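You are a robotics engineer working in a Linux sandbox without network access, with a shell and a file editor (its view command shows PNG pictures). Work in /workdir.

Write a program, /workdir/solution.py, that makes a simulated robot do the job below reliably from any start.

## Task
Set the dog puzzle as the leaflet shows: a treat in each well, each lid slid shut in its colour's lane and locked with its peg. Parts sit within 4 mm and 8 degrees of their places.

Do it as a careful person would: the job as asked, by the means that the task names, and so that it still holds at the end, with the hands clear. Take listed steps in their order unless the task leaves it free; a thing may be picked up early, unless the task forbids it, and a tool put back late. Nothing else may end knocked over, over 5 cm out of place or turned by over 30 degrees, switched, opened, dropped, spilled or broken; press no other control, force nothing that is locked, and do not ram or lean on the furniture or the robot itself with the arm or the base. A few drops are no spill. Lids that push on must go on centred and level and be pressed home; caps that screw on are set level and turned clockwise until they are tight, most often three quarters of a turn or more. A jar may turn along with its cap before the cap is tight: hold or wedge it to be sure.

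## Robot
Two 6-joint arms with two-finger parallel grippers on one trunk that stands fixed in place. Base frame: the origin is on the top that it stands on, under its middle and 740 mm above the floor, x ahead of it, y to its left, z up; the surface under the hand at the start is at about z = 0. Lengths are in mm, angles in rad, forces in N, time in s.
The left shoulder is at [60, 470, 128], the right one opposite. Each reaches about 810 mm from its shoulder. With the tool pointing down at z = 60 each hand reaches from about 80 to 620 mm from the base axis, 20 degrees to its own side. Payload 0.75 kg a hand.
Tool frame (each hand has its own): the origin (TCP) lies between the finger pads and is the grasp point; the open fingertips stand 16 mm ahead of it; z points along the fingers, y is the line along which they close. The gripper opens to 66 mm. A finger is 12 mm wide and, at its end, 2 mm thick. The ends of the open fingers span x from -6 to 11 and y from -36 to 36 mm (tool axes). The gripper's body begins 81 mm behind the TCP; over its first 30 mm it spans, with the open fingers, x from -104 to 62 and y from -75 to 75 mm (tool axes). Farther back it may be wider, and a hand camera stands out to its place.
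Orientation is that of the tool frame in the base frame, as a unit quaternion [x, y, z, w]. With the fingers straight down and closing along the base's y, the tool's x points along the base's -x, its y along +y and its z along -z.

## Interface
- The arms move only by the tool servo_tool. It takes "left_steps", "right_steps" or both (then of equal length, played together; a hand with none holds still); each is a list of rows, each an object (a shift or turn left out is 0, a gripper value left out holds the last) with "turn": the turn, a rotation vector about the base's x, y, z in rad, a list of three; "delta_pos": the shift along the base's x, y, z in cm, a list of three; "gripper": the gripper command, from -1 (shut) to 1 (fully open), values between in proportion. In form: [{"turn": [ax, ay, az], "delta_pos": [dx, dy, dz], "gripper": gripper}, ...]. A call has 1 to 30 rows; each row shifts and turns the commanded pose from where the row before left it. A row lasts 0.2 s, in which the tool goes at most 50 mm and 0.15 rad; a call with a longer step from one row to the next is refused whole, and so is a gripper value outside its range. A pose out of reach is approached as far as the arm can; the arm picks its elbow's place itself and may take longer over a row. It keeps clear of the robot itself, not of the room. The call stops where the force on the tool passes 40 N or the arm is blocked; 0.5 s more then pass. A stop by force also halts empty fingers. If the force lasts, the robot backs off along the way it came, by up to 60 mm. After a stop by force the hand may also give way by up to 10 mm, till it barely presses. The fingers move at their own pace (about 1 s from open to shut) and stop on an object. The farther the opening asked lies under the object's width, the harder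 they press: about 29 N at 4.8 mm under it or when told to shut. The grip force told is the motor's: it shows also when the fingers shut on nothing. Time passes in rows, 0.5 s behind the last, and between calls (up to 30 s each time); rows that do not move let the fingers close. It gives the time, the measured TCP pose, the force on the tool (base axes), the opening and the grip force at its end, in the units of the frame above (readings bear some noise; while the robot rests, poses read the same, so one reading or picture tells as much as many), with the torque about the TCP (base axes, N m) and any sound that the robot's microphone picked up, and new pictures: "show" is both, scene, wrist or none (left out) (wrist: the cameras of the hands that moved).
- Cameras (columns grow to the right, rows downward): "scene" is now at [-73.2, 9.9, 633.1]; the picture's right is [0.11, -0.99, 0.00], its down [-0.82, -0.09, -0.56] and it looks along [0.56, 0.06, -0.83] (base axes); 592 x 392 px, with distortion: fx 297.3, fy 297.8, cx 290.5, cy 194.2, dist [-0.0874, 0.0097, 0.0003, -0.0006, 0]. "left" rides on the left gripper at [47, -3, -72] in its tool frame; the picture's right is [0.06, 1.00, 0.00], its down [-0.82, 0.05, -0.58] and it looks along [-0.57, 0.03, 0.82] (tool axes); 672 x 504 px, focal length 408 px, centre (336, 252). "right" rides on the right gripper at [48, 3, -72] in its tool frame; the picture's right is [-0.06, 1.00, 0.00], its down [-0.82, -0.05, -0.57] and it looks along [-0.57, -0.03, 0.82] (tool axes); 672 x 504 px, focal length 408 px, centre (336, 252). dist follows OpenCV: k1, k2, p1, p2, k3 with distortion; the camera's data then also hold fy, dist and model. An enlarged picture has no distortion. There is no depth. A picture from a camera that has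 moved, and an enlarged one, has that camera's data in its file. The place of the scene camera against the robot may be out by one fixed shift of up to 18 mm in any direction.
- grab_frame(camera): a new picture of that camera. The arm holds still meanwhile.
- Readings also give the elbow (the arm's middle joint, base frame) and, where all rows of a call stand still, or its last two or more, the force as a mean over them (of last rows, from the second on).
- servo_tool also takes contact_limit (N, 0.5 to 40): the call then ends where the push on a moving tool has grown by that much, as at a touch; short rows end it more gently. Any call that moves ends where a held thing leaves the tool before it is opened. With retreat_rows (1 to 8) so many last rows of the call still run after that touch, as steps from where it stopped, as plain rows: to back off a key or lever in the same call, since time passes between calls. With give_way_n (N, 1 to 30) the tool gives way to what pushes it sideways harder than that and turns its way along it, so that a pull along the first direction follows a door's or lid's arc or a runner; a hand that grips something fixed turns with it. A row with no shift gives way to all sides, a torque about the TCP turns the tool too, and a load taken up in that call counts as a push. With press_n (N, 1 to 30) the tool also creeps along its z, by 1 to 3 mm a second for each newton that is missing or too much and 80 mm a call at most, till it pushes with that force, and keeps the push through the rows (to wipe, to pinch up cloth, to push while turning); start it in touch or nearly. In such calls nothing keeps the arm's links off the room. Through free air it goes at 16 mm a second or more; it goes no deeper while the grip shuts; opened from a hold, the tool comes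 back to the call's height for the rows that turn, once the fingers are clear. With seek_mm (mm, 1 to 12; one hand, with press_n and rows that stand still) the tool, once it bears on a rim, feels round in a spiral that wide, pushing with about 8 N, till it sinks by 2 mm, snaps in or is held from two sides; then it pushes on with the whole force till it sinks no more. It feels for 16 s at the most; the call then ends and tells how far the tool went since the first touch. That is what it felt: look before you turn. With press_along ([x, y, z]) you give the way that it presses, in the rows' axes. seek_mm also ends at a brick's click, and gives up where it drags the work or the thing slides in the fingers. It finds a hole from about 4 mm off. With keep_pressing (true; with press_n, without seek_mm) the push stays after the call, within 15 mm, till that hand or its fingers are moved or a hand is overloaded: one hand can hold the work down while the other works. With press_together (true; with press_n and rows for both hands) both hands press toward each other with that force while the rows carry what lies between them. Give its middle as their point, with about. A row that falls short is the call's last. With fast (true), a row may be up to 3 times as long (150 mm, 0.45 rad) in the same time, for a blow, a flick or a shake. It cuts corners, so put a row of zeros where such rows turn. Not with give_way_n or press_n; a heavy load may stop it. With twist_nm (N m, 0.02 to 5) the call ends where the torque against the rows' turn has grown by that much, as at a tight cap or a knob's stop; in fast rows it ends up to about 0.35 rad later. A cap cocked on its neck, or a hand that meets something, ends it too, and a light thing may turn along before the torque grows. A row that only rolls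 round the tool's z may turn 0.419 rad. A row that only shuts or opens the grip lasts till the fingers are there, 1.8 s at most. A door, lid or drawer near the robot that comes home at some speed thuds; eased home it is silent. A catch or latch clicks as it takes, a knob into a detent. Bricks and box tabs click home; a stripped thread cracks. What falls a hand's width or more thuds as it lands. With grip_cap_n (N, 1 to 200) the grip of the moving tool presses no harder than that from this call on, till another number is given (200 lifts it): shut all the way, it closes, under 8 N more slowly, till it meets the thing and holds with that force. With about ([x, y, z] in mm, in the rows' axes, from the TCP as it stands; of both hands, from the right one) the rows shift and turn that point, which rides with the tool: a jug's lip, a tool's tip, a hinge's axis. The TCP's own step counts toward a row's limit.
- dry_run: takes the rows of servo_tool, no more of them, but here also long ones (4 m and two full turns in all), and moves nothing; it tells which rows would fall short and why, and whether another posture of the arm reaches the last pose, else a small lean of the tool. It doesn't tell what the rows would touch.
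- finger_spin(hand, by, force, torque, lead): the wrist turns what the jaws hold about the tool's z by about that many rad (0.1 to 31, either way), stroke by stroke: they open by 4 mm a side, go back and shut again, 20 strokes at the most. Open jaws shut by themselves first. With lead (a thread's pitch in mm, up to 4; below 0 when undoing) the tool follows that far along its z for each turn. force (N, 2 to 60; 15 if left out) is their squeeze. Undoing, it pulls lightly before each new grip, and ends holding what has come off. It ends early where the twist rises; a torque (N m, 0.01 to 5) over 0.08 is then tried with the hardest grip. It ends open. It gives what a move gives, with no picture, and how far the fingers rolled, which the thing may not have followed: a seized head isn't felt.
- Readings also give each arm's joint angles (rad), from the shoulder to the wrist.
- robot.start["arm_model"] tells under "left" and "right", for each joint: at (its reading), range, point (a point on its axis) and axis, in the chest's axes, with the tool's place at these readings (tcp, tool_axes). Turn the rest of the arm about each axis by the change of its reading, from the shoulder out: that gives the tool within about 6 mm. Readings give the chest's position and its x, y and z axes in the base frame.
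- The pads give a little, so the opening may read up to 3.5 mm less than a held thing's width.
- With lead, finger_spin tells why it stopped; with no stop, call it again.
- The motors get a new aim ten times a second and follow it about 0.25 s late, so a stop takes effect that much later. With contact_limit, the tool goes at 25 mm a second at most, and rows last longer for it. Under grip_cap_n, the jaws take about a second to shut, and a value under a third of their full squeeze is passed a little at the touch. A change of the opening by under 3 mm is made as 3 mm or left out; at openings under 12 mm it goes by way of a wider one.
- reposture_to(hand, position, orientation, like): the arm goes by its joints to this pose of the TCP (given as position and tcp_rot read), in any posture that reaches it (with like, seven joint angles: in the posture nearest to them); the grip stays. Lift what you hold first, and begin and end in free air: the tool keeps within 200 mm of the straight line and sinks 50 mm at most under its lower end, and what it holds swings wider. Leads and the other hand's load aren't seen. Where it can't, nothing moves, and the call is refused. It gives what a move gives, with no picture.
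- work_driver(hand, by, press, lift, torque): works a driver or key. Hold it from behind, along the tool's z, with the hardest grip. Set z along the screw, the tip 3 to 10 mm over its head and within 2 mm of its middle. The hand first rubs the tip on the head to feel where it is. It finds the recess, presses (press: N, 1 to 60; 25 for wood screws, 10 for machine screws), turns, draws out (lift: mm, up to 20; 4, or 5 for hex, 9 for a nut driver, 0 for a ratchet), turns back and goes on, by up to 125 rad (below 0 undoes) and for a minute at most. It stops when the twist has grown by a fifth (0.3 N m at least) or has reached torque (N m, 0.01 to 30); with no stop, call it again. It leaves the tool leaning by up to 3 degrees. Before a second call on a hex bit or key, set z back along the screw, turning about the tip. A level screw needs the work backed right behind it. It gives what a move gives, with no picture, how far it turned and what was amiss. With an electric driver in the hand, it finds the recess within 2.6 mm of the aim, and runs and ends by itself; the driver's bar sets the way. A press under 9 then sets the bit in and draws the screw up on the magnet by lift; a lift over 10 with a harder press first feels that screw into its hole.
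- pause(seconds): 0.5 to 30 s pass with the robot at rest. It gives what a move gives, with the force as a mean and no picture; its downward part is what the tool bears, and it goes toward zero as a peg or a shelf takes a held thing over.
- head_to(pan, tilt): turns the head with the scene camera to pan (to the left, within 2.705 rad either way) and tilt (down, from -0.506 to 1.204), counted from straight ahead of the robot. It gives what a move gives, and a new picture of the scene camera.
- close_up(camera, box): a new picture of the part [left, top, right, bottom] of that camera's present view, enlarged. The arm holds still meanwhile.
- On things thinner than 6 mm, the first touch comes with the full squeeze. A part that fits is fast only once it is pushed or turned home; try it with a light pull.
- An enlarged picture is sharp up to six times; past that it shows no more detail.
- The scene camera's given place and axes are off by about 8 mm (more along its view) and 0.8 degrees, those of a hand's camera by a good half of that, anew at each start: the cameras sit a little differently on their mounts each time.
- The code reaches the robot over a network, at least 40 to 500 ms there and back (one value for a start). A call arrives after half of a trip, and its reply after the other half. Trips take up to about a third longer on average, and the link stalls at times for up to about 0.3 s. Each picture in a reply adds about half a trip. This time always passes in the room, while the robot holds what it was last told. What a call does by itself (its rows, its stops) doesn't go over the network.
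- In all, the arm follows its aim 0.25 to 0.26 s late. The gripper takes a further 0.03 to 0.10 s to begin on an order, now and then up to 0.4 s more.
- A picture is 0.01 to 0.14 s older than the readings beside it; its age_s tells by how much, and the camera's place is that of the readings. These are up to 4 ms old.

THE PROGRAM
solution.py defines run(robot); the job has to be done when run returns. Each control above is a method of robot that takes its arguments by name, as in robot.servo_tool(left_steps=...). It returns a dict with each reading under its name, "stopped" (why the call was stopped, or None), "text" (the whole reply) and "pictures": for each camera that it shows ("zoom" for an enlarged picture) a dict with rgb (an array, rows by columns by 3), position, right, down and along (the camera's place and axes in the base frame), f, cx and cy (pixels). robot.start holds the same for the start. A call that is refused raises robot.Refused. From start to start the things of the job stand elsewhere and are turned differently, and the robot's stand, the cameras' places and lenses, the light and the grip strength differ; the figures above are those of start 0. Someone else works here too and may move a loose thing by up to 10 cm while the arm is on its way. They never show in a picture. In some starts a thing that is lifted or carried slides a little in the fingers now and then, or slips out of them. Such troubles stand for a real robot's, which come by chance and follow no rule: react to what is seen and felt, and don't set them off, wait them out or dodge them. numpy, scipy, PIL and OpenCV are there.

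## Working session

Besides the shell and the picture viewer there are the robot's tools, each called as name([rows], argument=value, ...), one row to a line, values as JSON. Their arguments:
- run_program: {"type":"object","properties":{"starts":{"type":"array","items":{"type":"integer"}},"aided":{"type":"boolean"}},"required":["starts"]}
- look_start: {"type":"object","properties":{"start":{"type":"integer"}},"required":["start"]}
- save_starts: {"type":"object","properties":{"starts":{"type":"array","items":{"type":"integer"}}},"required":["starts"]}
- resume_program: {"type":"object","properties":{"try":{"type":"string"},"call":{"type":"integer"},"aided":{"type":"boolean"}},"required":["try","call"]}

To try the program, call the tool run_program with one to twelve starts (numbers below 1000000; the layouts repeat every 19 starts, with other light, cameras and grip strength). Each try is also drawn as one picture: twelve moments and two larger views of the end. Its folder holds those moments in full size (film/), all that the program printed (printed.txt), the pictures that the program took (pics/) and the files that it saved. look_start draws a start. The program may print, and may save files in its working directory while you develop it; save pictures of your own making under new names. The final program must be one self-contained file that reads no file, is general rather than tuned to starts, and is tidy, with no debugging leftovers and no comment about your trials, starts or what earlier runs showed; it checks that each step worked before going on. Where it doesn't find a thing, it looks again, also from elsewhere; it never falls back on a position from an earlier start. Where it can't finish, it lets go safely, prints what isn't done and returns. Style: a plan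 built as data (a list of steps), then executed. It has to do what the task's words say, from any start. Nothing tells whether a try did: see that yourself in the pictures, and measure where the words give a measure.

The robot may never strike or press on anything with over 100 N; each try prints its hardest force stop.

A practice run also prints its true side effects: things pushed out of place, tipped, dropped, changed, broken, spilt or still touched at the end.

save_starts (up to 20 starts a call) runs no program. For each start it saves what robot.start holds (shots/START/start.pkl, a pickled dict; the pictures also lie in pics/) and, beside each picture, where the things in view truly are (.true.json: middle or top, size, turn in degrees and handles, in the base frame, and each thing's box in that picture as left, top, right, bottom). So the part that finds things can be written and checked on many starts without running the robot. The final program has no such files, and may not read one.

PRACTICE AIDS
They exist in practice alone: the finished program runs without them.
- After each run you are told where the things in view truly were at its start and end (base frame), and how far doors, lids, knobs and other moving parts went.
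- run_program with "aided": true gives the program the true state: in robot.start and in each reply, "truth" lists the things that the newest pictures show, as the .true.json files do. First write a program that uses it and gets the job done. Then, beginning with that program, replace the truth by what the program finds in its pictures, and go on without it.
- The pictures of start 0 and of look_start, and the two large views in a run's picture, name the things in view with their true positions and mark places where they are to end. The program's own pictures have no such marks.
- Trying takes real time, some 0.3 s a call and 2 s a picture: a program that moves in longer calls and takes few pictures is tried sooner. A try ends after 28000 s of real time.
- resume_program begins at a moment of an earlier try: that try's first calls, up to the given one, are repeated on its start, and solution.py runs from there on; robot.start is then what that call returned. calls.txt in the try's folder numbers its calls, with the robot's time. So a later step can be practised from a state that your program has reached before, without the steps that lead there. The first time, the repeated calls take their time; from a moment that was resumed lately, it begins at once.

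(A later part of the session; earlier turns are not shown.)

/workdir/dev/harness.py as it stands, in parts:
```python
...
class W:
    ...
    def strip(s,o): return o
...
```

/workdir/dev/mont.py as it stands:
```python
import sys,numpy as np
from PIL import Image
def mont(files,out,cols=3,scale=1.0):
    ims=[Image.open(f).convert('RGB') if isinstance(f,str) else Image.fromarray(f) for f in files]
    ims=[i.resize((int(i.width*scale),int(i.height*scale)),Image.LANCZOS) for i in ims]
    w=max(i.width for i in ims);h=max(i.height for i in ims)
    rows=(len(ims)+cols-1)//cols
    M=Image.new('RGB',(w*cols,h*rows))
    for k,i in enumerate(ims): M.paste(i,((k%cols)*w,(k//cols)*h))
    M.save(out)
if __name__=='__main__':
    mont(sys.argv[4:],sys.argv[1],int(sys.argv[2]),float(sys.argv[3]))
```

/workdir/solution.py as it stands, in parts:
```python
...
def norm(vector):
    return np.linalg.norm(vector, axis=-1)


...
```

run_program(starts=[408,412,413,414,415,416,417,418,427,430,446,465])

```text
start 408: the program ran to its end; ended at 1028 s after 630 calls; force stops 0; side effects: none; picture: runs/029_start408/film.png
truly, at the start (base frame, mm): dog puzzle board middle [361.0, -124.0, 21.0], turned -179.0 degrees; dog treat middle [363.0, -334.0, 12.0], turned -99.0 degrees; red sliding lid middle [359.0, 201.0, 16.0], turned 98.0 degrees; round peg middle [132.0, -110.0, 26.0], turned -86.0 degrees; dog treat middle [353.0, -393.0, 12.0], turned -99.0 degrees; blue sliding lid middle [579.0, 169.0, 16.0], turned -101.0 degrees; square peg middle [345.0, 97.0, 26.0], turned -111.0 degrees; dog treat middle [422.0, -344.0, 12.0], turned -99.0 degrees; yellow sliding lid middle [467.0, 46.0, 16.0], turned -72.0 degrees; six-sided peg middle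 [238.0, -332.0, 26.0], turned 112.0 degrees; dog treat middle [412.0, -403.0, 12.0], turned -99.0 degrees; green sliding lid middle [253.0, 82.0, 16.0], turned -126.0 degrees; oval peg middle [307.0, 291.0, 26.0], turned 6.0 degrees; treat dish middle [388.0, -368.0, 4.0], turned -99.0 degrees; leaflet middle [664.0, -125.0, 133.0], turned -88.0 degrees
truly, at the end (base frame, mm): dog puzzle board middle [361.0, -124.0, 21.0], turned -179.0 degrees; dog treat middle [474.0, -171.0, 18.0], turned -49.0 degrees; red sliding lid middle [476.0, -172.0, 46.0], turned 1.0 degrees; round peg middle [474.0, -121.0, 36.0], turned -144.0 degrees; dog treat middle [325.0, -172.0, 18.0], turned -82.0 degrees; blue sliding lid middle [401.0, -173.0, 46.0], turned -179.0 degrees; square peg middle [399.0, -123.0, 36.0], turned -89.0 degrees; dog treat middle [399.0, -172.0, 18.0], turned -41.0 degrees; yellow sliding lid middle [324.0, -175.0, 46.0], turned 1.0 degrees; six-sided peg middle [324.0, -124.0, 36.0], turned 2.0 degrees; dog treat middle [249.0, -175.0, 18.0], turned -80.0 degrees; green sliding lid middle [251.0, -177.0, 46.0], turned 1.0 degrees; oval peg middle [248.0, -126.0, 36.0], turned 1.0 degrees; treat dish middle [388.0, -368.0, 4.0], turned -99.0 degrees
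The puzzle is set.

start 412: the program ran to its end; ended at 968 s after 617 calls; force stops 0; side effects: none; picture: runs/029_start412/film.png
truly, at the start (base frame, mm): dog puzzle board middle [320.0, -99.0, 21.0], turned 8.0 degrees; dog treat middle [385.0, -311.0, 12.0], turned -92.0 degrees; red sliding lid middle [240.0, 117.0, 16.0], turned -47.0 degrees; round peg middle [289.0, -359.0, 26.0], turned -25.0 degrees; dog treat middle [383.0, -371.0, 12.0], turned -92.0 degrees; blue sliding lid middle [399.0, 163.0, 16.0], turned -29.0 degrees; square peg middle [80.0, 26.0, 26.0], turned -20.0 degrees; dog treat middle [445.0, -313.0, 12.0], turned -92.0 degrees; yellow sliding lid middle [293.0, 395.0, 16.0], turned -86.0 degrees; six-sided peg middle [520.0, -275.0, 26.0], turned -178.0 degrees; dog treat middle [443.0, -373.0, 12.0], turned -92.0 degrees; green sliding lid middle [149.0, 315.0, 16.0], turned 64.0 degrees; oval peg middle [406.0, 81.0, 26.0], turned -127.0 degrees; treat dish middle [414.0, -342.0, 4.0], turned -92.0 degrees; leaflet middle [653.0, -127.0, 133.0], turned -92.0 degrees
truly, at the end (base frame, mm): dog puzzle board middle [320.0, -99.0, 21.0], turned 8.0 degrees; dog treat middle [202.0, -69.0, 18.0], turned 95.0 degrees; red sliding lid middle [202.0, -66.0, 46.0], turned -172.0 degrees; round peg middle [209.0, -117.0, 36.0], turned 58.0 degrees; dog treat middle [349.0, -47.0, 18.0], turned 102.0 degrees; blue sliding lid middle [277.0, -55.0, 46.0], turned 8.0 degrees; square peg middle [284.0, -106.0, 36.0], turned 98.0 degrees; dog treat middle [276.0, -57.0, 18.0], turned -1.0 degrees; yellow sliding lid middle [350.0, -45.0, 46.0], turned -172.0 degrees; six-sided peg middle [357.0, -95.0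, 36.0], turned 129.0 degrees; dog treat middle [424.0, -36.0, 18.0], turned 81.0 degrees; green sliding lid middle [425.0, -34.0, 46.0], turned 8.0 degrees; oval peg middle [432.0, -84.0, 36.0], turned 8.0 degrees; treat dish middle [414.0, -342.0, 4.0], turned -92.0 degrees
While trying to put a treat into the blue lane's well: the right arm stopped: stopped in row 18 (right hand): the held thing left the tool; the commanded pose is now the measured one.
The puzzle is set.

start 413: the program ran to its end; ended at 1054 s after 636 calls; force stops 0; side effects: none; picture: runs/029_start413/film.png
truly, at the start (base frame, mm): dog puzzle board middle [323.0, -36.0, 21.0], turned -94.0 degrees; dog treat middle [246.0, -295.0, 12.0], turned -91.0 degrees; red sliding lid middle [510.0, 284.0, 16.0], turned 174.0 degrees; round peg middle [184.0, -137.0, 26.0], turned -77.0 degrees; dog treat middle [245.0, -355.0, 12.0], turned -91.0 degrees; blue sliding lid middle [116.0, 32.0, 16.0], turned 33.0 degrees; square peg middle [401.0, 217.0, 26.0], turned -69.0 degrees; dog treat middle [306.0, -296.0, 12.0], turned -91.0 degrees; yellow sliding lid middle [503.0, 82.0, 16.0], turned -34.0 degrees; six-sided peg middle [512.0, -143.0, 26.0], turned -156.0 degrees; dog treat middle [305.0, -356.0, 12.0], turned -91.0 degrees; green sliding lid middle [412.0, 366.0, 16.0], turned 98.0 degrees; oval peg middle [313.0, 178.0, 26.0], turned 63.0 degrees; treat dish middle [276.0, -326.0, 4.0], turned -91.0 degrees; leaflet middle [658.0, -31.0, 133.0], turned -91.0 degrees
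truly, at the end (base frame, mm): dog puzzle board middle [323.0, -36.0, 21.0], turned -94.0 degrees; dog treat middle [373.0, -4.0, 18.0], turned -67.0 degrees; red sliding lid middle [381.0, 72.0, 46.0], turned 86.0 degrees; round peg middle [331.0, 76.0, 36.0], turned -85.0 degrees; dog treat middle [361.0, -152.0, 18.0], turned -33.0 degrees; blue sliding lid middle [376.0, -3.0, 46.0], turned -95.0 degrees; square peg middle [325.0, 2.0, 36.0], turned -4.0 degrees; yellow sliding lid middle [370.0, -77.0, 46.0], turned -94.0 degrees; six-sided peg middle [319.0, -74.0, 36.0], turned -35.0 degrees; dog treat middle [367.0, -78.0, 18.0], turned -158.0 degrees; green sliding lid middle [364.0, -151.0, 46.0], turned -94.0 degrees; oval peg middle [313.0, -147.0, 36.0], turned 86.0 degrees; treat dish middle [276.0, -326.0, 4.0], turned -91.0 degrees
While trying to lay the blue lid into its lane: the left arm stopped: stopped in row 10 (left hand): the held thing left the tool; the commanded pose is now the measured one.
The puzzle is set.

start 414: the program ran to its end; ended at 970 s after 633 calls; force stops 0; side effects: none; picture: runs/029_start414/film.png
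truly, at the start (base frame, mm): dog puzzle board middle [409.0, 5.0, 21.0], turned 84.0 degrees; dog treat middle [315.0, -297.0, 12.0], turned -77.0 degrees; red sliding lid middle [242.0, 203.0, 16.0], turned -69.0 degrees; round peg middle [204.0, -359.0, 26.0], turned 97.0 degrees; dog treat middle [329.0, -356.0, 12.0], turned -77.0 degrees; blue sliding lid middle [164.0, 110.0, 16.0], turned -106.0 degrees; square peg middle [195.0, -21.0, 26.0], turned -103.0 degrees; dog treat middle [373.0, -284.0, 12.0], turned -77.0 degrees; yellow sliding lid middle [351.0, 294.0, 16.0], turned 95.0 degrees; six-sided peg middle [515.0, -296.0, 26.0], turned 160.0 degrees; dog treat middle [387.0, -342.0, 12.0], turned -77.0 degrees; green sliding lid middle [140.0, 263.0, 16.0], turned -32.0 degrees; oval peg middle [502.0, 357.0, 26.0], turned -64.0 degrees; treat dish middle [351.0, -320.0, 4.0], turned -77.0 degrees; leaflet middle [645.0, 28.0, 133.0], turned -93.0 degrees
truly, at the end (base frame, mm): dog puzzle board middle [409.0, 5.0, 21.0], turned 84.0 degrees; red sliding lid middle [347.0, -100.0, 46.0], turned -96.0 degrees; round peg middle [397.0, -107.0, 36.0], turned -150.0 degrees; dog treat middle [373.0, 123.0, 18.0], turned -39.0 degrees; blue sliding lid middle [355.0, -26.0, 46.0], turned -96.0 degrees; square peg middle [406.0, -32.0, 36.0], turned -96.0 degrees; yellow sliding lid middle [363.0, 47.0, 46.0], turned 84.0 degrees; six-sided peg middle [414.0, 43.0, 36.0], turned -156.0 degrees; green sliding lid middle [371.0, 123.0, 46.0], turned -96.0 degrees; oval peg middle [421.0, 117.0, 36.0], turned -96.0 degrees; treat dish middle [351.0, -320.0, 4.0], turned -77.0 degrees
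While trying to lay the green lid into its lane: the green lid is not where it was.
The puzzle is set.

start 415: the program ran to its end; ended at 928 s after 589 calls; force stops 0; side effects: none; picture: runs/029_start415/film.png
truly, at the start (base frame, mm): dog puzzle board middle [359.0, 36.0, 21.0], turned 73.0 degrees; dog treat middle [392.0, -231.0, 12.0], turned -71.0 degrees; red sliding lid middle [406.0, 338.0, 16.0], turned -77.0 degrees; round peg middle [303.0, -182.0, 26.0], turned 106.0 degrees; dog treat middle [412.0, -288.0, 12.0], turned -71.0 degrees; blue sliding lid middle [160.0, 342.0, 16.0], turned 71.0 degrees; square peg middle [113.0, 171.0, 26.0], turned 146.0 degrees; dog treat middle [449.0, -212.0, 12.0], turned -71.0 degrees; yellow sliding lid middle [314.0, 448.0, 16.0], turned 113.0 degrees; six-sided peg middle [116.0, -125.0, 26.0], turned -58.0 degrees; dog treat middle [469.0, -268.0, 12.0], turned -71.0 degrees; green sliding lid middle [258.0, 349.0, 16.0], turned 149.0 degrees; oval peg middle [353.0, 251.0, 26.0], turned 172.0 degrees; treat dish middle [430.0, -250.0, 4.0], turned -71.0 degrees; leaflet middle [608.0, 68.0, 133.0], turned -91.0 degrees
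truly, at the end (base frame, mm): dog puzzle board middle [359.0, 36.0, 21.0], turned 73.0 degrees; red sliding lid middle [279.0, -57.0, 46.0], turned -107.0 degrees; round peg middle [328.0, -72.0, 36.0], turned -28.0 degrees; blue sliding lid middle [301.0, 15.0, 46.0], turned -107.0 degrees; square peg middle [349.0, 1.0, 36.0], turned -17.0 degrees; dog treat middle [281.0, -58.0, 18.0], turned 17.0 degrees; yellow sliding lid middle [322.0, 86.0, 46.0], turned 73.0 degrees; six-sided peg middle [371.0, 72.0, 36.0], turned 13.0 degrees; green sliding lid middle [343.0, 157.0, 46.0], turned -107.0 degrees; oval peg middle [392.0, 143.0, 36.0], turned -106.0 degrees; treat dish middle [430.0, -250.0, 4.0], turned -71.0 degrees
The puzzle is set.

start 416: the program ran to its end; ended at 1212 s after 603 calls; force stops 0; side effects: none; picture: runs/029_start416/film.png
truly, at the start (base frame, mm): dog puzzle board middle [341.0, -11.0, 21.0], turned 4.0 degrees; dog treat middle [307.0, -289.0, 12.0], turned -103.0 degrees; red sliding lid middle [344.0, 206.0, 16.0], turned 160.0 degrees; round peg middle [188.0, -175.0, 26.0], turned -147.0 degrees; dog treat middle [293.0, -347.0, 12.0], turned -103.0 degrees; blue sliding lid middle [430.0, 293.0, 16.0], turned 155.0 degrees; square peg middle [470.0, 158.0, 26.0], turned -74.0 degrees; dog treat middle [365.0, -303.0, 12.0], turned -103.0 degrees; yellow sliding lid middle [161.0, 322.0, 16.0], turned -23.0 degrees; six-sided peg middle [323.0, -199.0, 26.0], turned -63.0 degrees; dog treat middle [352.0, -361.0, 12.0], turned -103.0 degrees; green sliding lid middle [249.0, 345.0, 16.0], turned -12.0 degrees; oval peg middle [301.0, 129.0, 26.0], turned 121.0 degrees; treat dish middle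 [329.0, -325.0, 4.0], turned -103.0 degrees; leaflet middle [628.0, -57.0, 133.0], turned -89.0 degrees
truly, at the end (base frame, mm): dog puzzle board middle [341.0, -10.0, 21.0], turned 4.0 degrees; dog treat middle [226.0, 30.0, 18.0], turned 138.0 degrees; red sliding lid middle [225.0, 32.0, 46.0], turned -176.0 degrees; round peg middle [230.0, -19.0, 36.0], turned -7.0 degrees; blue sliding lid middle [301.0, 37.0, 46.0], turned -176.0 degrees; square peg middle [304.0, -14.0, 36.0], turned -86.0 degrees; yellow sliding lid middle [376.0, 42.0, 46.0], turned -176.0 degrees; six-sided peg middle [378.0, -9.0, 36.0], turned 4.0 degrees; green sliding lid middle [451.0, 47.0, 46.0], turned -176.0 degrees; oval peg middle [454.0, -4.0, 36.0], turned 5.0 degrees; treat dish middle [329.0, -325.0, 4.0], turned -103.0 degrees
The puzzle is set.

start 417: the program ran to its end; ended at 1136 s after 637 calls; force stops 0; side effects: none; picture: runs/029_start417/film.png
truly, at the start (base frame, mm): dog puzzle board middle [268.0, 47.0, 21.0], turned 22.0 degrees; dog treat middle [325.0, -173.0, 12.0], turned -94.0 degrees; red sliding lid middle [368.0, 291.0, 16.0], turned -143.0 degrees; round peg middle [469.0, -221.0, 26.0], turned -168.0 degrees; dog treat middle [321.0, -233.0, 12.0], turned -94.0 degrees; blue sliding lid middle [232.0, 351.0, 16.0], turned 131.0 degrees; square peg middle [40.0, 153.0, 26.0], turned -108.0 degrees; dog treat middle [385.0, -177.0, 12.0], turned -94.0 degrees; yellow sliding lid middle [353.0, 406.0, 16.0], turned -37.0 degrees; six-sided peg middle [144.0, -319.0, 26.0], turned -10.0 degrees; dog treat middle [381.0, -237.0, 12.0], turned -94.0 degrees; green sliding lid middle [486.0, 335.0, 16.0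], turned -151.0 degrees; oval peg middle [274.0, 258.0, 26.0], turned 75.0 degrees; treat dish middle [353.0, -205.0, 4.0], turned -94.0 degrees; leaflet middle [618.0, 28.0, 133.0], turned -92.0 degrees
truly, at the end (base frame, mm): dog puzzle board middle [268.0, 47.0, 21.0], turned 22.0 degrees; red sliding lid middle [146.0, 51.0, 46.0], turned -158.0 degrees; round peg middle [165.0, 4.0, 36.0], turned 21.0 degrees; dog treat middle [285.0, 105.0, 18.0], turned 31.0 degrees; blue sliding lid middle [215.0, 79.0, 46.0], turned -158.0 degrees; square peg middle [234.0, 33.0, 36.0], turned -158.0 degrees; yellow sliding lid middle [284.0, 107.0, 46.0], turned -158.0 degrees; six-sided peg middle [303.0, 60.0, 36.0], turned -158.0 degrees; dog treat middle [355.0, 134.0, 18.0], turned -135.0 degrees; green sliding lid middle [353.0, 135.0, 46.0], turned 22.0 degrees; oval peg middle [373.0, 88.0, 36.0], turned -159.0 degrees; treat dish middle [353.0, -205.0, 4.0], turned -94.0 degrees
While trying to lay the yellow lid into its lane: the yellow lid is not where it was.
The puzzle is set.

start 418: the program ran to its end; ended at 918 s after 590 calls; force stops 0; side effects: none; picture: runs/029_start418/film.png
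truly, at the start (base frame, mm): dog puzzle board middle [366.0, -55.0, 21.0], turned -100.0 degrees; dog treat middle [376.0, -308.0, 12.0], turned -124.0 degrees; red sliding lid middle [547.0, 329.0, 16.0], turned 119.0 degrees; round peg middle [95.0, -77.0, 26.0], turned -64.0 degrees; dog treat middle [343.0, -358.0, 12.0], turned -124.0 degrees; blue sliding lid middle [135.0, 270.0, 16.0], turned -102.0 degrees; square peg middle [296.0, 231.0, 26.0], turned -22.0 degrees; dog treat middle [426.0, -341.0, 12.0], turned -124.0 degrees; yellow sliding lid middle [178.0, -65.0, 16.0], turned -33.0 degrees; six-sided peg middle [135.0, -152.0, 26.0], turned 75.0 degrees; dog treat middle [392.0, -391.0, 12.0], turned -124.0 degrees; green sliding lid middle [194.0, 104.0, 16.0], turned 29.0 degrees; oval peg middle [386.0, 209.0, 26.0], turned -101.0 degrees; treat dish middle [384.0, -349.0, 4.0], turned -124.0 degrees; leaflet middle [646.0, 12.0, 133.0], turned -97.0 degrees
truly, at the end (base frame, mm): dog puzzle board middle [366.0, -55.0, 21.0], turned -100.0 degrees; dog treat middle [433.0, 49.0, 18.0], turned 153.0 degrees; red sliding lid middle [435.0, 49.0, 46.0], turned -100.0 degrees; round peg middle [384.0, 56.0, 36.0], turned -44.0 degrees; blue sliding lid middle [422.0, -25.0, 46.0], turned 80.0 degrees; square peg middle [372.0, -17.0, 36.0], turned -99.0 degrees; yellow sliding lid middle [409.0, -101.0, 46.0], turned -100.0 degrees; six-sided peg middle [359.0, -91.0, 36.0], turned 80.0 degrees; green sliding lid middle [397.0, -174.0, 46.0], turned 80.0 degrees; oval peg middle [347.0, -166.0, 36.0], turned -100.0 degrees; treat dish middle [384.0, -349.0, 4.0], turned -124.0 degrees
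The puzzle is set.

start 427: the program ran to its end; ended at 1097 s after 642 calls; force stops 0; side effects: none; picture: runs/029_start427/film.png
truly, at the start (base frame, mm): dog puzzle board middle [361.0, -124.0, 21.0], turned -179.0 degrees; dog treat middle [363.0, -334.0, 12.0], turned -99.0 degrees; red sliding lid middle [359.0, 201.0, 16.0], turned 98.0 degrees; round peg middle [132.0, -110.0, 26.0], turned -86.0 degrees; dog treat middle [353.0, -393.0, 12.0], turned -99.0 degrees; blue sliding lid middle [579.0, 169.0, 16.0], turned -101.0 degrees; square peg middle [345.0, 97.0, 26.0], turned -111.0 degrees; dog treat middle [422.0, -344.0, 12.0], turned -99.0 degrees; yellow sliding lid middle [467.0, 46.0, 16.0], turned -72.0 degrees; six-sided peg middle [238.0, -332.0, 26.0], turned 112.0 degrees; dog treat middle [412.0, -403.0, 12.0], turned -99.0 degrees; green sliding lid middle [253.0, 82.0, 16.0], turned -126.0 degrees; oval peg middle [307.0, 291.0, 26.0], turned 6.0 degrees; treat dish middle [388.0, -368.0, 4.0], turned -99.0 degrees; leaflet middle [664.0, -125.0, 133.0], turned -88.0 degrees
truly, at the end (base frame, mm): dog puzzle board middle [361.0, -124.0, 21.0], turned -179.0 degrees; dog treat middle [474.0, -168.0, 18.0], turned -41.0 degrees; red sliding lid middle [476.0, -171.0, 46.0], turned 1.0 degrees; round peg middle [473.0, -121.0, 36.0], turned -141.0 degrees; dog treat middle [325.0, -172.0, 18.0], turned 125.0 degrees; blue sliding lid middle [399.0, -174.0, 46.0], turned 1.0 degrees; square peg middle [398.0, -123.0, 36.0], turned -89.0 degrees; dog treat middle [400.0, -171.0, 18.0], turned -9.0 degrees; yellow sliding lid middle [325.0, -175.0, 46.0], turned -179.0 degrees; six-sided peg middle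 [323.0, -125.0, 36.0], turned 61.0 degrees; dog treat middle [249.0, -174.0, 18.0], turned 174.0 degrees; green sliding lid middle [249.0, -177.0, 46.0], turned 1.0 degrees; oval peg middle [248.0, -127.0, 36.0], turned 0.0 degrees; treat dish middle [388.0, -368.0, 4.0], turned -99.0 degrees
While trying to lay the red lid into its lane: the red lid is not where it was.
The puzzle is set.

start 430: the program ran to its end; ended at 1020 s after 605 calls; force stops 0; side effects: none; picture: runs/029_start430/film.png
truly, at the start (base frame, mm): dog puzzle board middle [172.0, 13.0, 21.0], turned 91.0 degrees; dog treat middle [301.0, -215.0, 12.0], turned -118.0 degrees; red sliding lid middle [368.0, 35.0, 16.0], turned -94.0 degrees; round peg middle [415.0, -116.0, 26.0], turned -133.0 degrees; dog treat middle [273.0, -268.0, 12.0], turned -118.0 degrees; blue sliding lid middle [130.0, 301.0, 16.0], turned -85.0 degrees; square peg middle [437.0, 180.0, 26.0], turned -43.0 degrees; dog treat middle [354.0, -243.0, 12.0], turned -118.0 degrees; yellow sliding lid middle [428.0, 350.0, 16.0], turned -24.0 degrees; six-sided peg middle [481.0, -251.0, 26.0], turned 34.0 degrees; dog treat middle [326.0, -296.0, 12.0], turned -118.0 degrees; green sliding lid middle [332.0, 203.0, 16.0], turned -88.0 degrees; oval peg middle [309.0, 326.0, 26.0], turned -115.0 degrees; treat dish middle [313.0, -256.0, 4.0], turned -118.0 degrees; leaflet middle [668.0, 12.0, 133.0], turned -89.0 degrees
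truly, at the end (base frame, mm): dog puzzle board middle [171.0, 13.0, 21.0], turned 91.0 degrees; dog treat middle [128.0, -100.0, 18.0], turned -56.0 degrees; red sliding lid middle [123.0, -101.0, 46.0], turned -89.0 degrees; round peg middle [174.0, -99.0, 36.0], turned 125.0 degrees; dog treat middle [123.0, -26.0, 18.0], turned -26.0 degrees; blue sliding lid middle [122.0, -26.0, 46.0], turned 91.0 degrees; square peg middle [173.0, -25.0, 36.0], turned -178.0 degrees; dog treat middle [123.0, 49.0, 18.0], turned -59.0 degrees; yellow sliding lid middle [121.0, 49.0, 46.0], turned -89.0 degrees; six-sided peg middle [171.0, 51.0, 36.0], turned 151.0 degrees; dog treat middle [121.0, 125.0, 18.0], turned -56.0 degrees; green sliding lid middle [120.0, 124.0, 46.0], turned -89.0 degrees; oval peg middle [170.0, 126.0, 36.0], turned 89.0 degrees; treat dish middle [313.0, -256.0, 4.0], turned -118.0 degrees
While trying to lay the red lid into its lane: the red lid is not where it was.
While trying to lay the red lid into its lane: the red lid does not sit right.
While trying to slide the red lid shut: it does not lie in its lane.
While trying to slide the red lid shut: it does not lie in its lane.
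While trying to slide the red lid shut: it does not lie in its lane.
While trying to slide the red lid shut: it does not lie in its lane.
The puzzle is set.

start 446: the program ran to its end; ended at 1282 s after 691 calls; force stops 0; side effects: none; picture: runs/029_start446/film.png
truly, at the start (base frame, mm): dog puzzle board middle [361.0, -124.0, 21.0], turned -179.0 degrees; dog treat middle [363.0, -334.0, 12.0], turned -99.0 degrees; red sliding lid middle [359.0, 201.0, 16.0], turned 98.0 degrees; round peg middle [132.0, -110.0, 26.0], turned -86.0 degrees; dog treat middle [353.0, -393.0, 12.0], turned -99.0 degrees; blue sliding lid middle [579.0, 169.0, 16.0], turned -101.0 degrees; square peg middle [345.0, 97.0, 26.0], turned -111.0 degrees; dog treat middle [422.0, -344.0, 12.0], turned -99.0 degrees; yellow sliding lid middle [467.0, 46.0, 16.0], turned -72.0 degrees; six-sided peg middle [238.0, -332.0, 26.0], turned 112.0 degrees; dog treat middle [412.0, -403.0, 12.0], turned -99.0 degrees; green sliding lid middle [253.0, 82.0, 16.0], turned -126.0 degrees; oval peg middle [307.0, 291.0, 26.0], turned 6.0 degrees; treat dish middle [388.0, -368.0, 4.0], turned -99.0 degrees; leaflet middle [664.0, -125.0, 133.0], turned -88.0 degrees
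truly, at the end (base frame, mm): dog puzzle board middle [361.0, -125.0, 21.0], turned -179.0 degrees; red sliding lid middle [476.0, -172.0, 46.0], turned 1.0 degrees; round peg middle [473.0, -121.0, 36.0], turned -114.0 degrees; blue sliding lid middle [401.0, -174.0, 46.0], turned -179.0 degrees; square peg middle [398.0, -123.0, 36.0], turned -89.0 degrees; yellow sliding lid middle [324.0, -175.0, 46.0], turned -179.0 degrees; six-sided peg middle [324.0, -124.0, 36.0], turned 62.0 degrees; green sliding lid middle [250.0, -177.0, 46.0], turned -179.0 degrees; oval peg middle [249.0, -126.0, 36.0], turned -179.0 degrees; treat dish middle [388.0, -368.0, 4.0], turned -99.0 degrees
While trying to lock the red lid with its peg: the red peg does not go in.
The puzzle is set.

start 465: the program ran to its end; ended at 1080 s after 640 calls; force stops 0; side effects: none; picture: runs/029_start465/film.png
truly, at the start (base frame, mm): dog puzzle board middle [361.0, -124.0, 21.0], turned -179.0 degrees; dog treat middle [363.0, -334.0, 12.0], turned -99.0 degrees; red sliding lid middle [359.0, 201.0, 16.0], turned 98.0 degrees; round peg middle [132.0, -110.0, 26.0], turned -86.0 degrees; dog treat middle [353.0, -393.0, 12.0], turned -99.0 degrees; blue sliding lid middle [579.0, 169.0, 16.0], turned -101.0 degrees; square peg middle [345.0, 97.0, 26.0], turned -111.0 degrees; dog treat middle [422.0, -344.0, 12.0], turned -99.0 degrees; yellow sliding lid middle [467.0, 46.0, 16.0], turned -72.0 degrees; six-sided peg middle [238.0, -332.0, 26.0], turned 112.0 degrees; dog treat middle [412.0, -403.0, 12.0], turned -99.0 degrees; green sliding lid middle [253.0, 82.0, 16.0], turned -126.0 degrees; oval peg middle [307.0, 291.0, 26.0], turned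 6.0 degrees; treat dish middle [388.0, -368.0, 4.0], turned -99.0 degrees; leaflet middle [664.0, -125.0, 133.0], turned -88.0 degrees
truly, at the end (base frame, mm): dog puzzle board middle [361.0, -124.0, 21.0], turned -179.0 degrees; dog treat middle [473.0, -169.0, 18.0], turned -41.0 degrees; red sliding lid middle [476.0, -171.0, 46.0], turned 1.0 degrees; round peg middle [474.0, -121.0, 36.0], turned -143.0 degrees; dog treat middle [324.0, -174.0, 18.0], turned 136.0 degrees; blue sliding lid middle [400.0, -174.0, 46.0], turned -179.0 degrees; square peg middle [398.0, -123.0, 36.0], turned -89.0 degrees; dog treat middle [398.0, -173.0, 18.0], turned -9.0 degrees; yellow sliding lid middle [325.0, -175.0, 46.0], turned -179.0 degrees; six-sided peg middle [324.0, -124.0, 36.0], turned 61.0 degrees; dog treat middle [251.0, -176.0, 18.0], turned 9.0 degrees; green sliding lid middle [250.0, -177.0, 46.0], turned 1.0 degrees; oval peg middle [248.0, -125.0, 36.0], turned 1.0 degrees; treat dish middle [388.0, -368.0, 4.0], turned -99.0 degrees
The puzzle is set.
```

```bash
cd /workdir; cp solution.py dev/final_029.py
cat > dev/meas.py <<'EOF'
"""line: start | board x y yaw | lids r b y g (x y yaw) | pegs (x y yaw) | treats (x y)..."""
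import sys,numpy as np
L=[-112.5,-37.5,37.5,112.5]
for line in sys.stdin:
    if not line.strip(): continue
    s,b,l,p,t=[np.array(f.split(),float) for f in line.split('|')]
    a=np.radians(b[2]); R=np.array([[np.cos(a),np.sin(a)],[-np.sin(a),np.cos(a)]]); loc=lambda v:R@(v[:2]-b[:2])
    ang=lambda y,n:abs((y-b[2]+180/n)%(360/n)-180/n)
    l,p,t=l.reshape(4,3),p.reshape(4,3),t.reshape(-1,2)
    dl=[np.linalg.norm(loc(v)-[x,50]) for v,x in zip(l,L)]; dp=[np.linalg.norm(loc(v)-[x,-1]) for v,x in zip(p,L)]
    dt=[min((np.linalg.norm(loc(v)-[x,48.1]),x) for x in L) for v in t]
    da=[ang(v[2],2) for v in l]+[ang(v[2],n) for v,n in zip(p[1:],(4,6,2))]
    print('%d lid %.1f peg %.1f turn %.0f treats seen %d (wells %d) worst %.1f'%(s[0],max(dl),max(dp),max(da),len(t),len({x for _,x in dt}),max([d for d,_ in dt],default=0)))
EOF
python dev/meas.py <<'EOF'
408|361 -124 -179|476 -172 1 401 -173 -179 324 -175 1 251 -177 1|474 -121 0 399 -123 -89 324 -124 2 248 -126 1|474 -171 325 -172 399 -172 249 -175
412|320 -99 8|202 -66 -172 277 -55 8 350 -45 -172 425 -34 8|209 -117 0 284 -106 98 357 -95 129 432 -84 8|202 -69 349 -47 276 -57 424 -36
413|323 -36 -94|381 72 86 376 -3 -95 370 -77 -94 364 -151 -94|331 76 0 325 2 -4 319 -74 -35 313 -147 86|373 -4 361 -152 367 -78
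414|409 5 84|347 -100 -96 355 -26 -96 363 47 84 371 123 -96|397 -107 0 406 -32 -96 414 43 -156 421 117 -96|373 123
415|359 36 73|279 -57 -107 301 15 -107 322 86 73 343 157 -107|328 -72 0 349 1 -17 371 72 13 392 143 -106|281 -58
416|341 -10 4|225 32 -176 301 37 -176 376 42 -176 451 47 -176|230 -19 0 304 -14 -86 378 -9 4 454 -4 5|226 30
417|268 47 22|146 51 -158 215 79 -158 284 107 -158 353 135 22|165 4 0 234 33 -158 303 60 -158 373 88 -159|285 105 355 134
418|366 -55 -100|435 49 -100 422 -25 80 409 -101 -100 397 -174 80|384 56 0 372 -17 -99 359 -91 80 347 -166 -100|433 49
427|361 -124 -179|476 -171 1 399 -174 1 325 -175 -179 249 -177 1|473 -121 0 398 -123 -89 323 -125 61 248 -127 0|474 -168 325 -172 400 -171 249 -174
430|171 13 91|123 -101 -89 122 -26 91 121 49 -89 120 124 -89|174 -99 0 173 -25 -178 171 51 151 170 126 89|128 -100 123 -26 123 49 121 125
446|361 -125 -179|476 -172 1 401 -174 -179 324 -175 -179 250 -177 -179|473 -121 0 398 -123 -89 324 -124 62 249 -126 -179|
465|361 -124 -179|476 -171 1 400 -174 -179 325 -175 -179 250 -177 1|474 -121 0 398 -123 -89 324 -124 61 248 -125 1|473 -169 324 -174 398 -173 251 -176
EOF
cd runs/029_start430/pics; ls *.png | sed 's/.png//' | awk -F_ '$1>150 && $1<330' | tr '\n' ' '
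```

```text
408 lid 1.9 peg 1.2 turn 1 treats seen 4 (wells 4) worst 1.0
412 lid 1.1 peg 1.4 turn 1 treats seen 4 (wells 4) worst 2.0
413 lid 1.3 peg 1.6 turn 1 treats seen 3 (wells 3) worst 2.2
414 lid 1.7 peg 1.2 turn 0 treats seen 1 (wells 1) worst 1.1
415 lid 1.6 peg 1.2 turn 1 treats seen 1 (wells 1) worst 1.0
416 lid 1.5 peg 1.2 turn 1 treats seen 1 (wells 1) worst 0.6
417 lid 1.1 peg 1.1 turn 1 treats seen 2 (wells 2) worst 0.8
418 lid 1.9 peg 1.6 turn 1 treats seen 1 (wells 1) worst 1.6
427 lid 1.9 peg 2.1 turn 1 treats seen 4 (wells 4) worst 2.2
430 lid 1.1 peg 0.6 turn 2 treats seen 4 (wells 4) worst 3.1
446 lid 1.9 peg 1.1 turn 1 treats seen 0 (wells 0) worst 0.0
465 lid 1.9 peg 0.8 turn 0 treats seen 4 (wells 4) worst 2.5
153_right 156_right 160_right 168_right 172_left 178_left 181_scene 182_zoom 183_scene 185_left 190_left 197_left 199_left 205_left 223_left 225_scene 226_zoom 227_scene 229_right 231_right 234_scene 235_zoom 236_scene 238_right 240_right 242_scene 243_zoom 244_scene 246_right 248_right 251_scene 252_zoom 253_scene 255_right 257_right 259_scene 260_zoom 261_scene 263_right 267_right 273_right 279_right 281_right 285_right 293_right 296_right 314_right 320_left 326_left 
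```

```bash
cd /workdir/runs/029_start430/pics; python /workdir/dev/mont.py /workdir/dev/m.png 4 0.62 197_left.png 199_left.png 205_left.png 223_left.png 226_zoom.png 229_right.png 231_right.png 240_right.png 257_right.png 263_right.png 267_right.png 273_right.png; grep -n "" ../calls.txt | sed -n 185,215p | cut -d: -f2 | tr '\n' ';'
```

```text
185 325.4 s servo_tool;186 326.7 s servo_tool;187 327.7 s servo_tool;188 328.5 s servo_tool;189 329.8 s servo_tool;190 331.4 s servo_tool;191 332.6 s servo_tool;192 332.7 s grab_frame;193 339.8 s servo_tool;194 340.9 s head_to;195 341.5 s close_up;196 344.9 s head_to;197 354.4 s servo_tool;198 354.4 s grab_frame;199 357.8 s servo_tool;200 357.9 s grab_frame;201 364.6 s servo_tool;202 365.7 s head_to;203 366.3 s close_up;204 369.5 s head_to;205 379.0 s servo_tool;206 379.1 s grab_frame;207 381.5 s servo_tool;208 381.6 s grab_frame;209 388.4 s servo_tool;210 389.5 s head_to;211 390.1 s close_up;212 393.2 s head_to;213 402.8 s servo_tool;214 402.8 s grab_frame;215 407.4 s servo_tool;
```

View /workdir/dev/m.png

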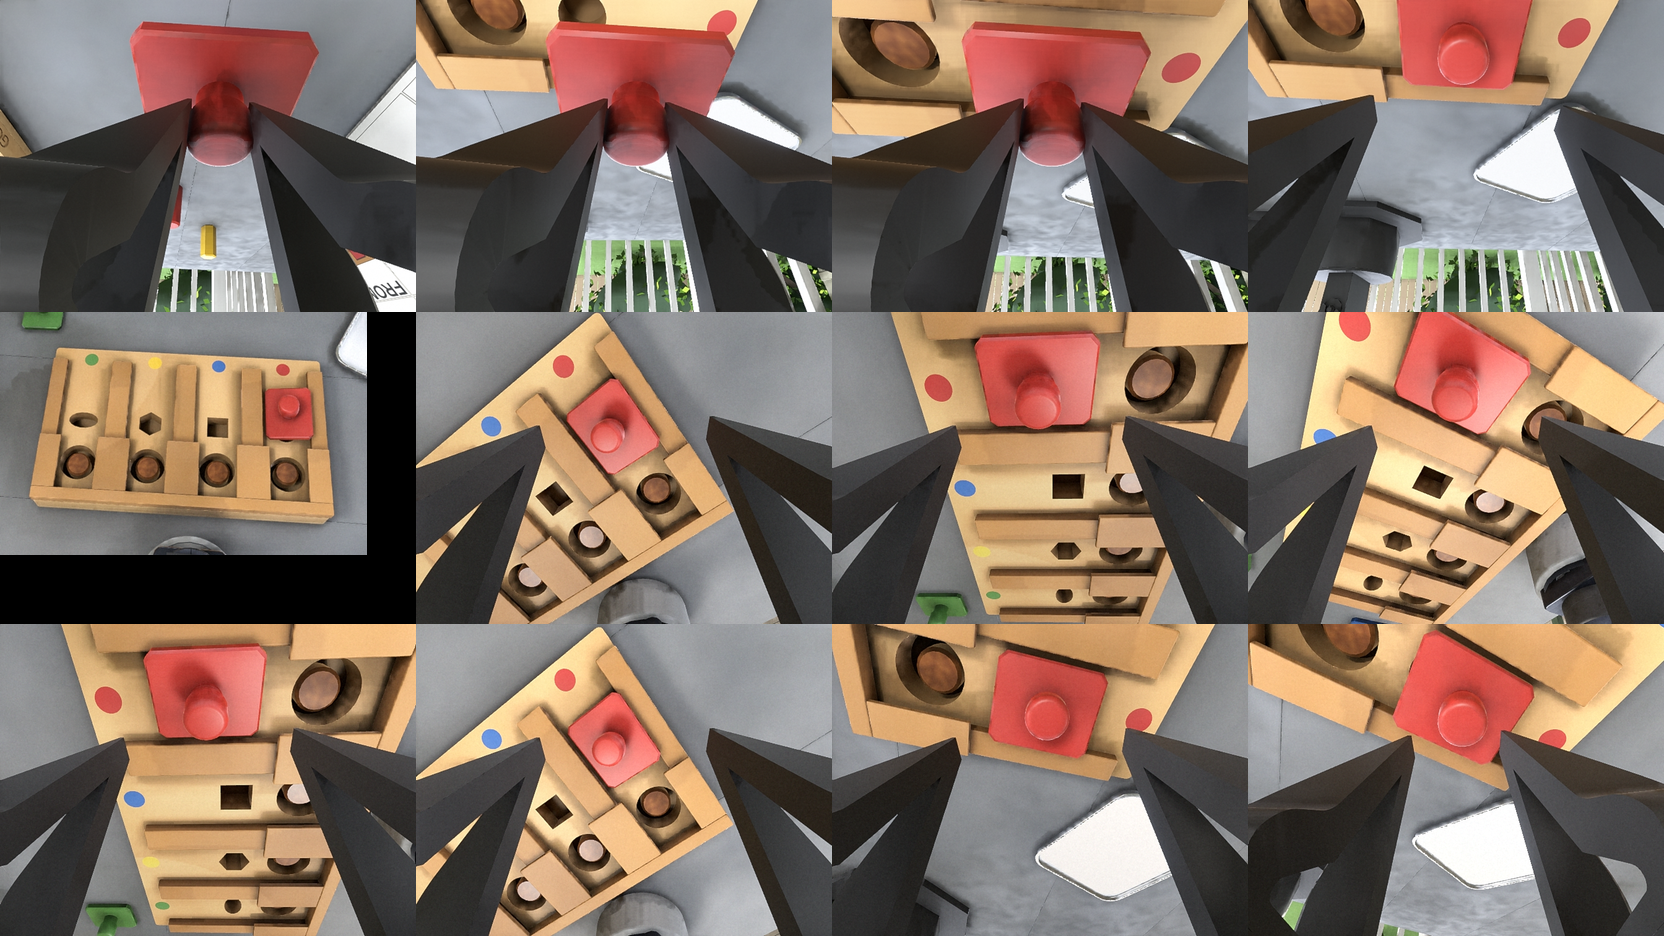

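```bash
cd /workdir/runs; for r in 029_start446 029_start412 029_start413; do ls $r/pics/*.png | sed 's/.*\///;s/.png//' | awk '{a[NR]=$1} END{n=0; for(i=1;i<=NR;i++) if(a[i]~/zoom/ && ++n>3){for(j=i-8;j<=i+6;j++) printf "%s ",a[j]; print ""}}'; done
```

```text
504_right 511_right 517_right 519_right 523_right 535_right 556_right 571_scene 572_zoom 574_right 577_right 589_right 592_left 599_right 606_right 
057_right 061_right 067_right 075_right 078_right 083_right 090_right 095_scene 096_zoom 097_scene 099_right 102_right 106_right 113_right 115_right 
232_left 238_left 250_left 252_left 271_left 274_left 281_left 290_scene 291_zoom 292_scene 295_left 301_left 311_left 313_left 318_left 
```

```bash
cd /workdir/runs; a=029_start446/pics; b=029_start412/pics; c=029_start413/pics; python /workdir/dev/mont.py /workdir/dev/m.png 4 0.62 $a/517_right.png $a/523_right.png $a/535_right.png $a/556_right.png $a/574_right.png $a/577_right.png $a/589_right.png $b/090_right.png $b/096_zoom.png $b/097_scene.png $c/281_left.png $c/292_scene.png
```

```text
(no output)
```

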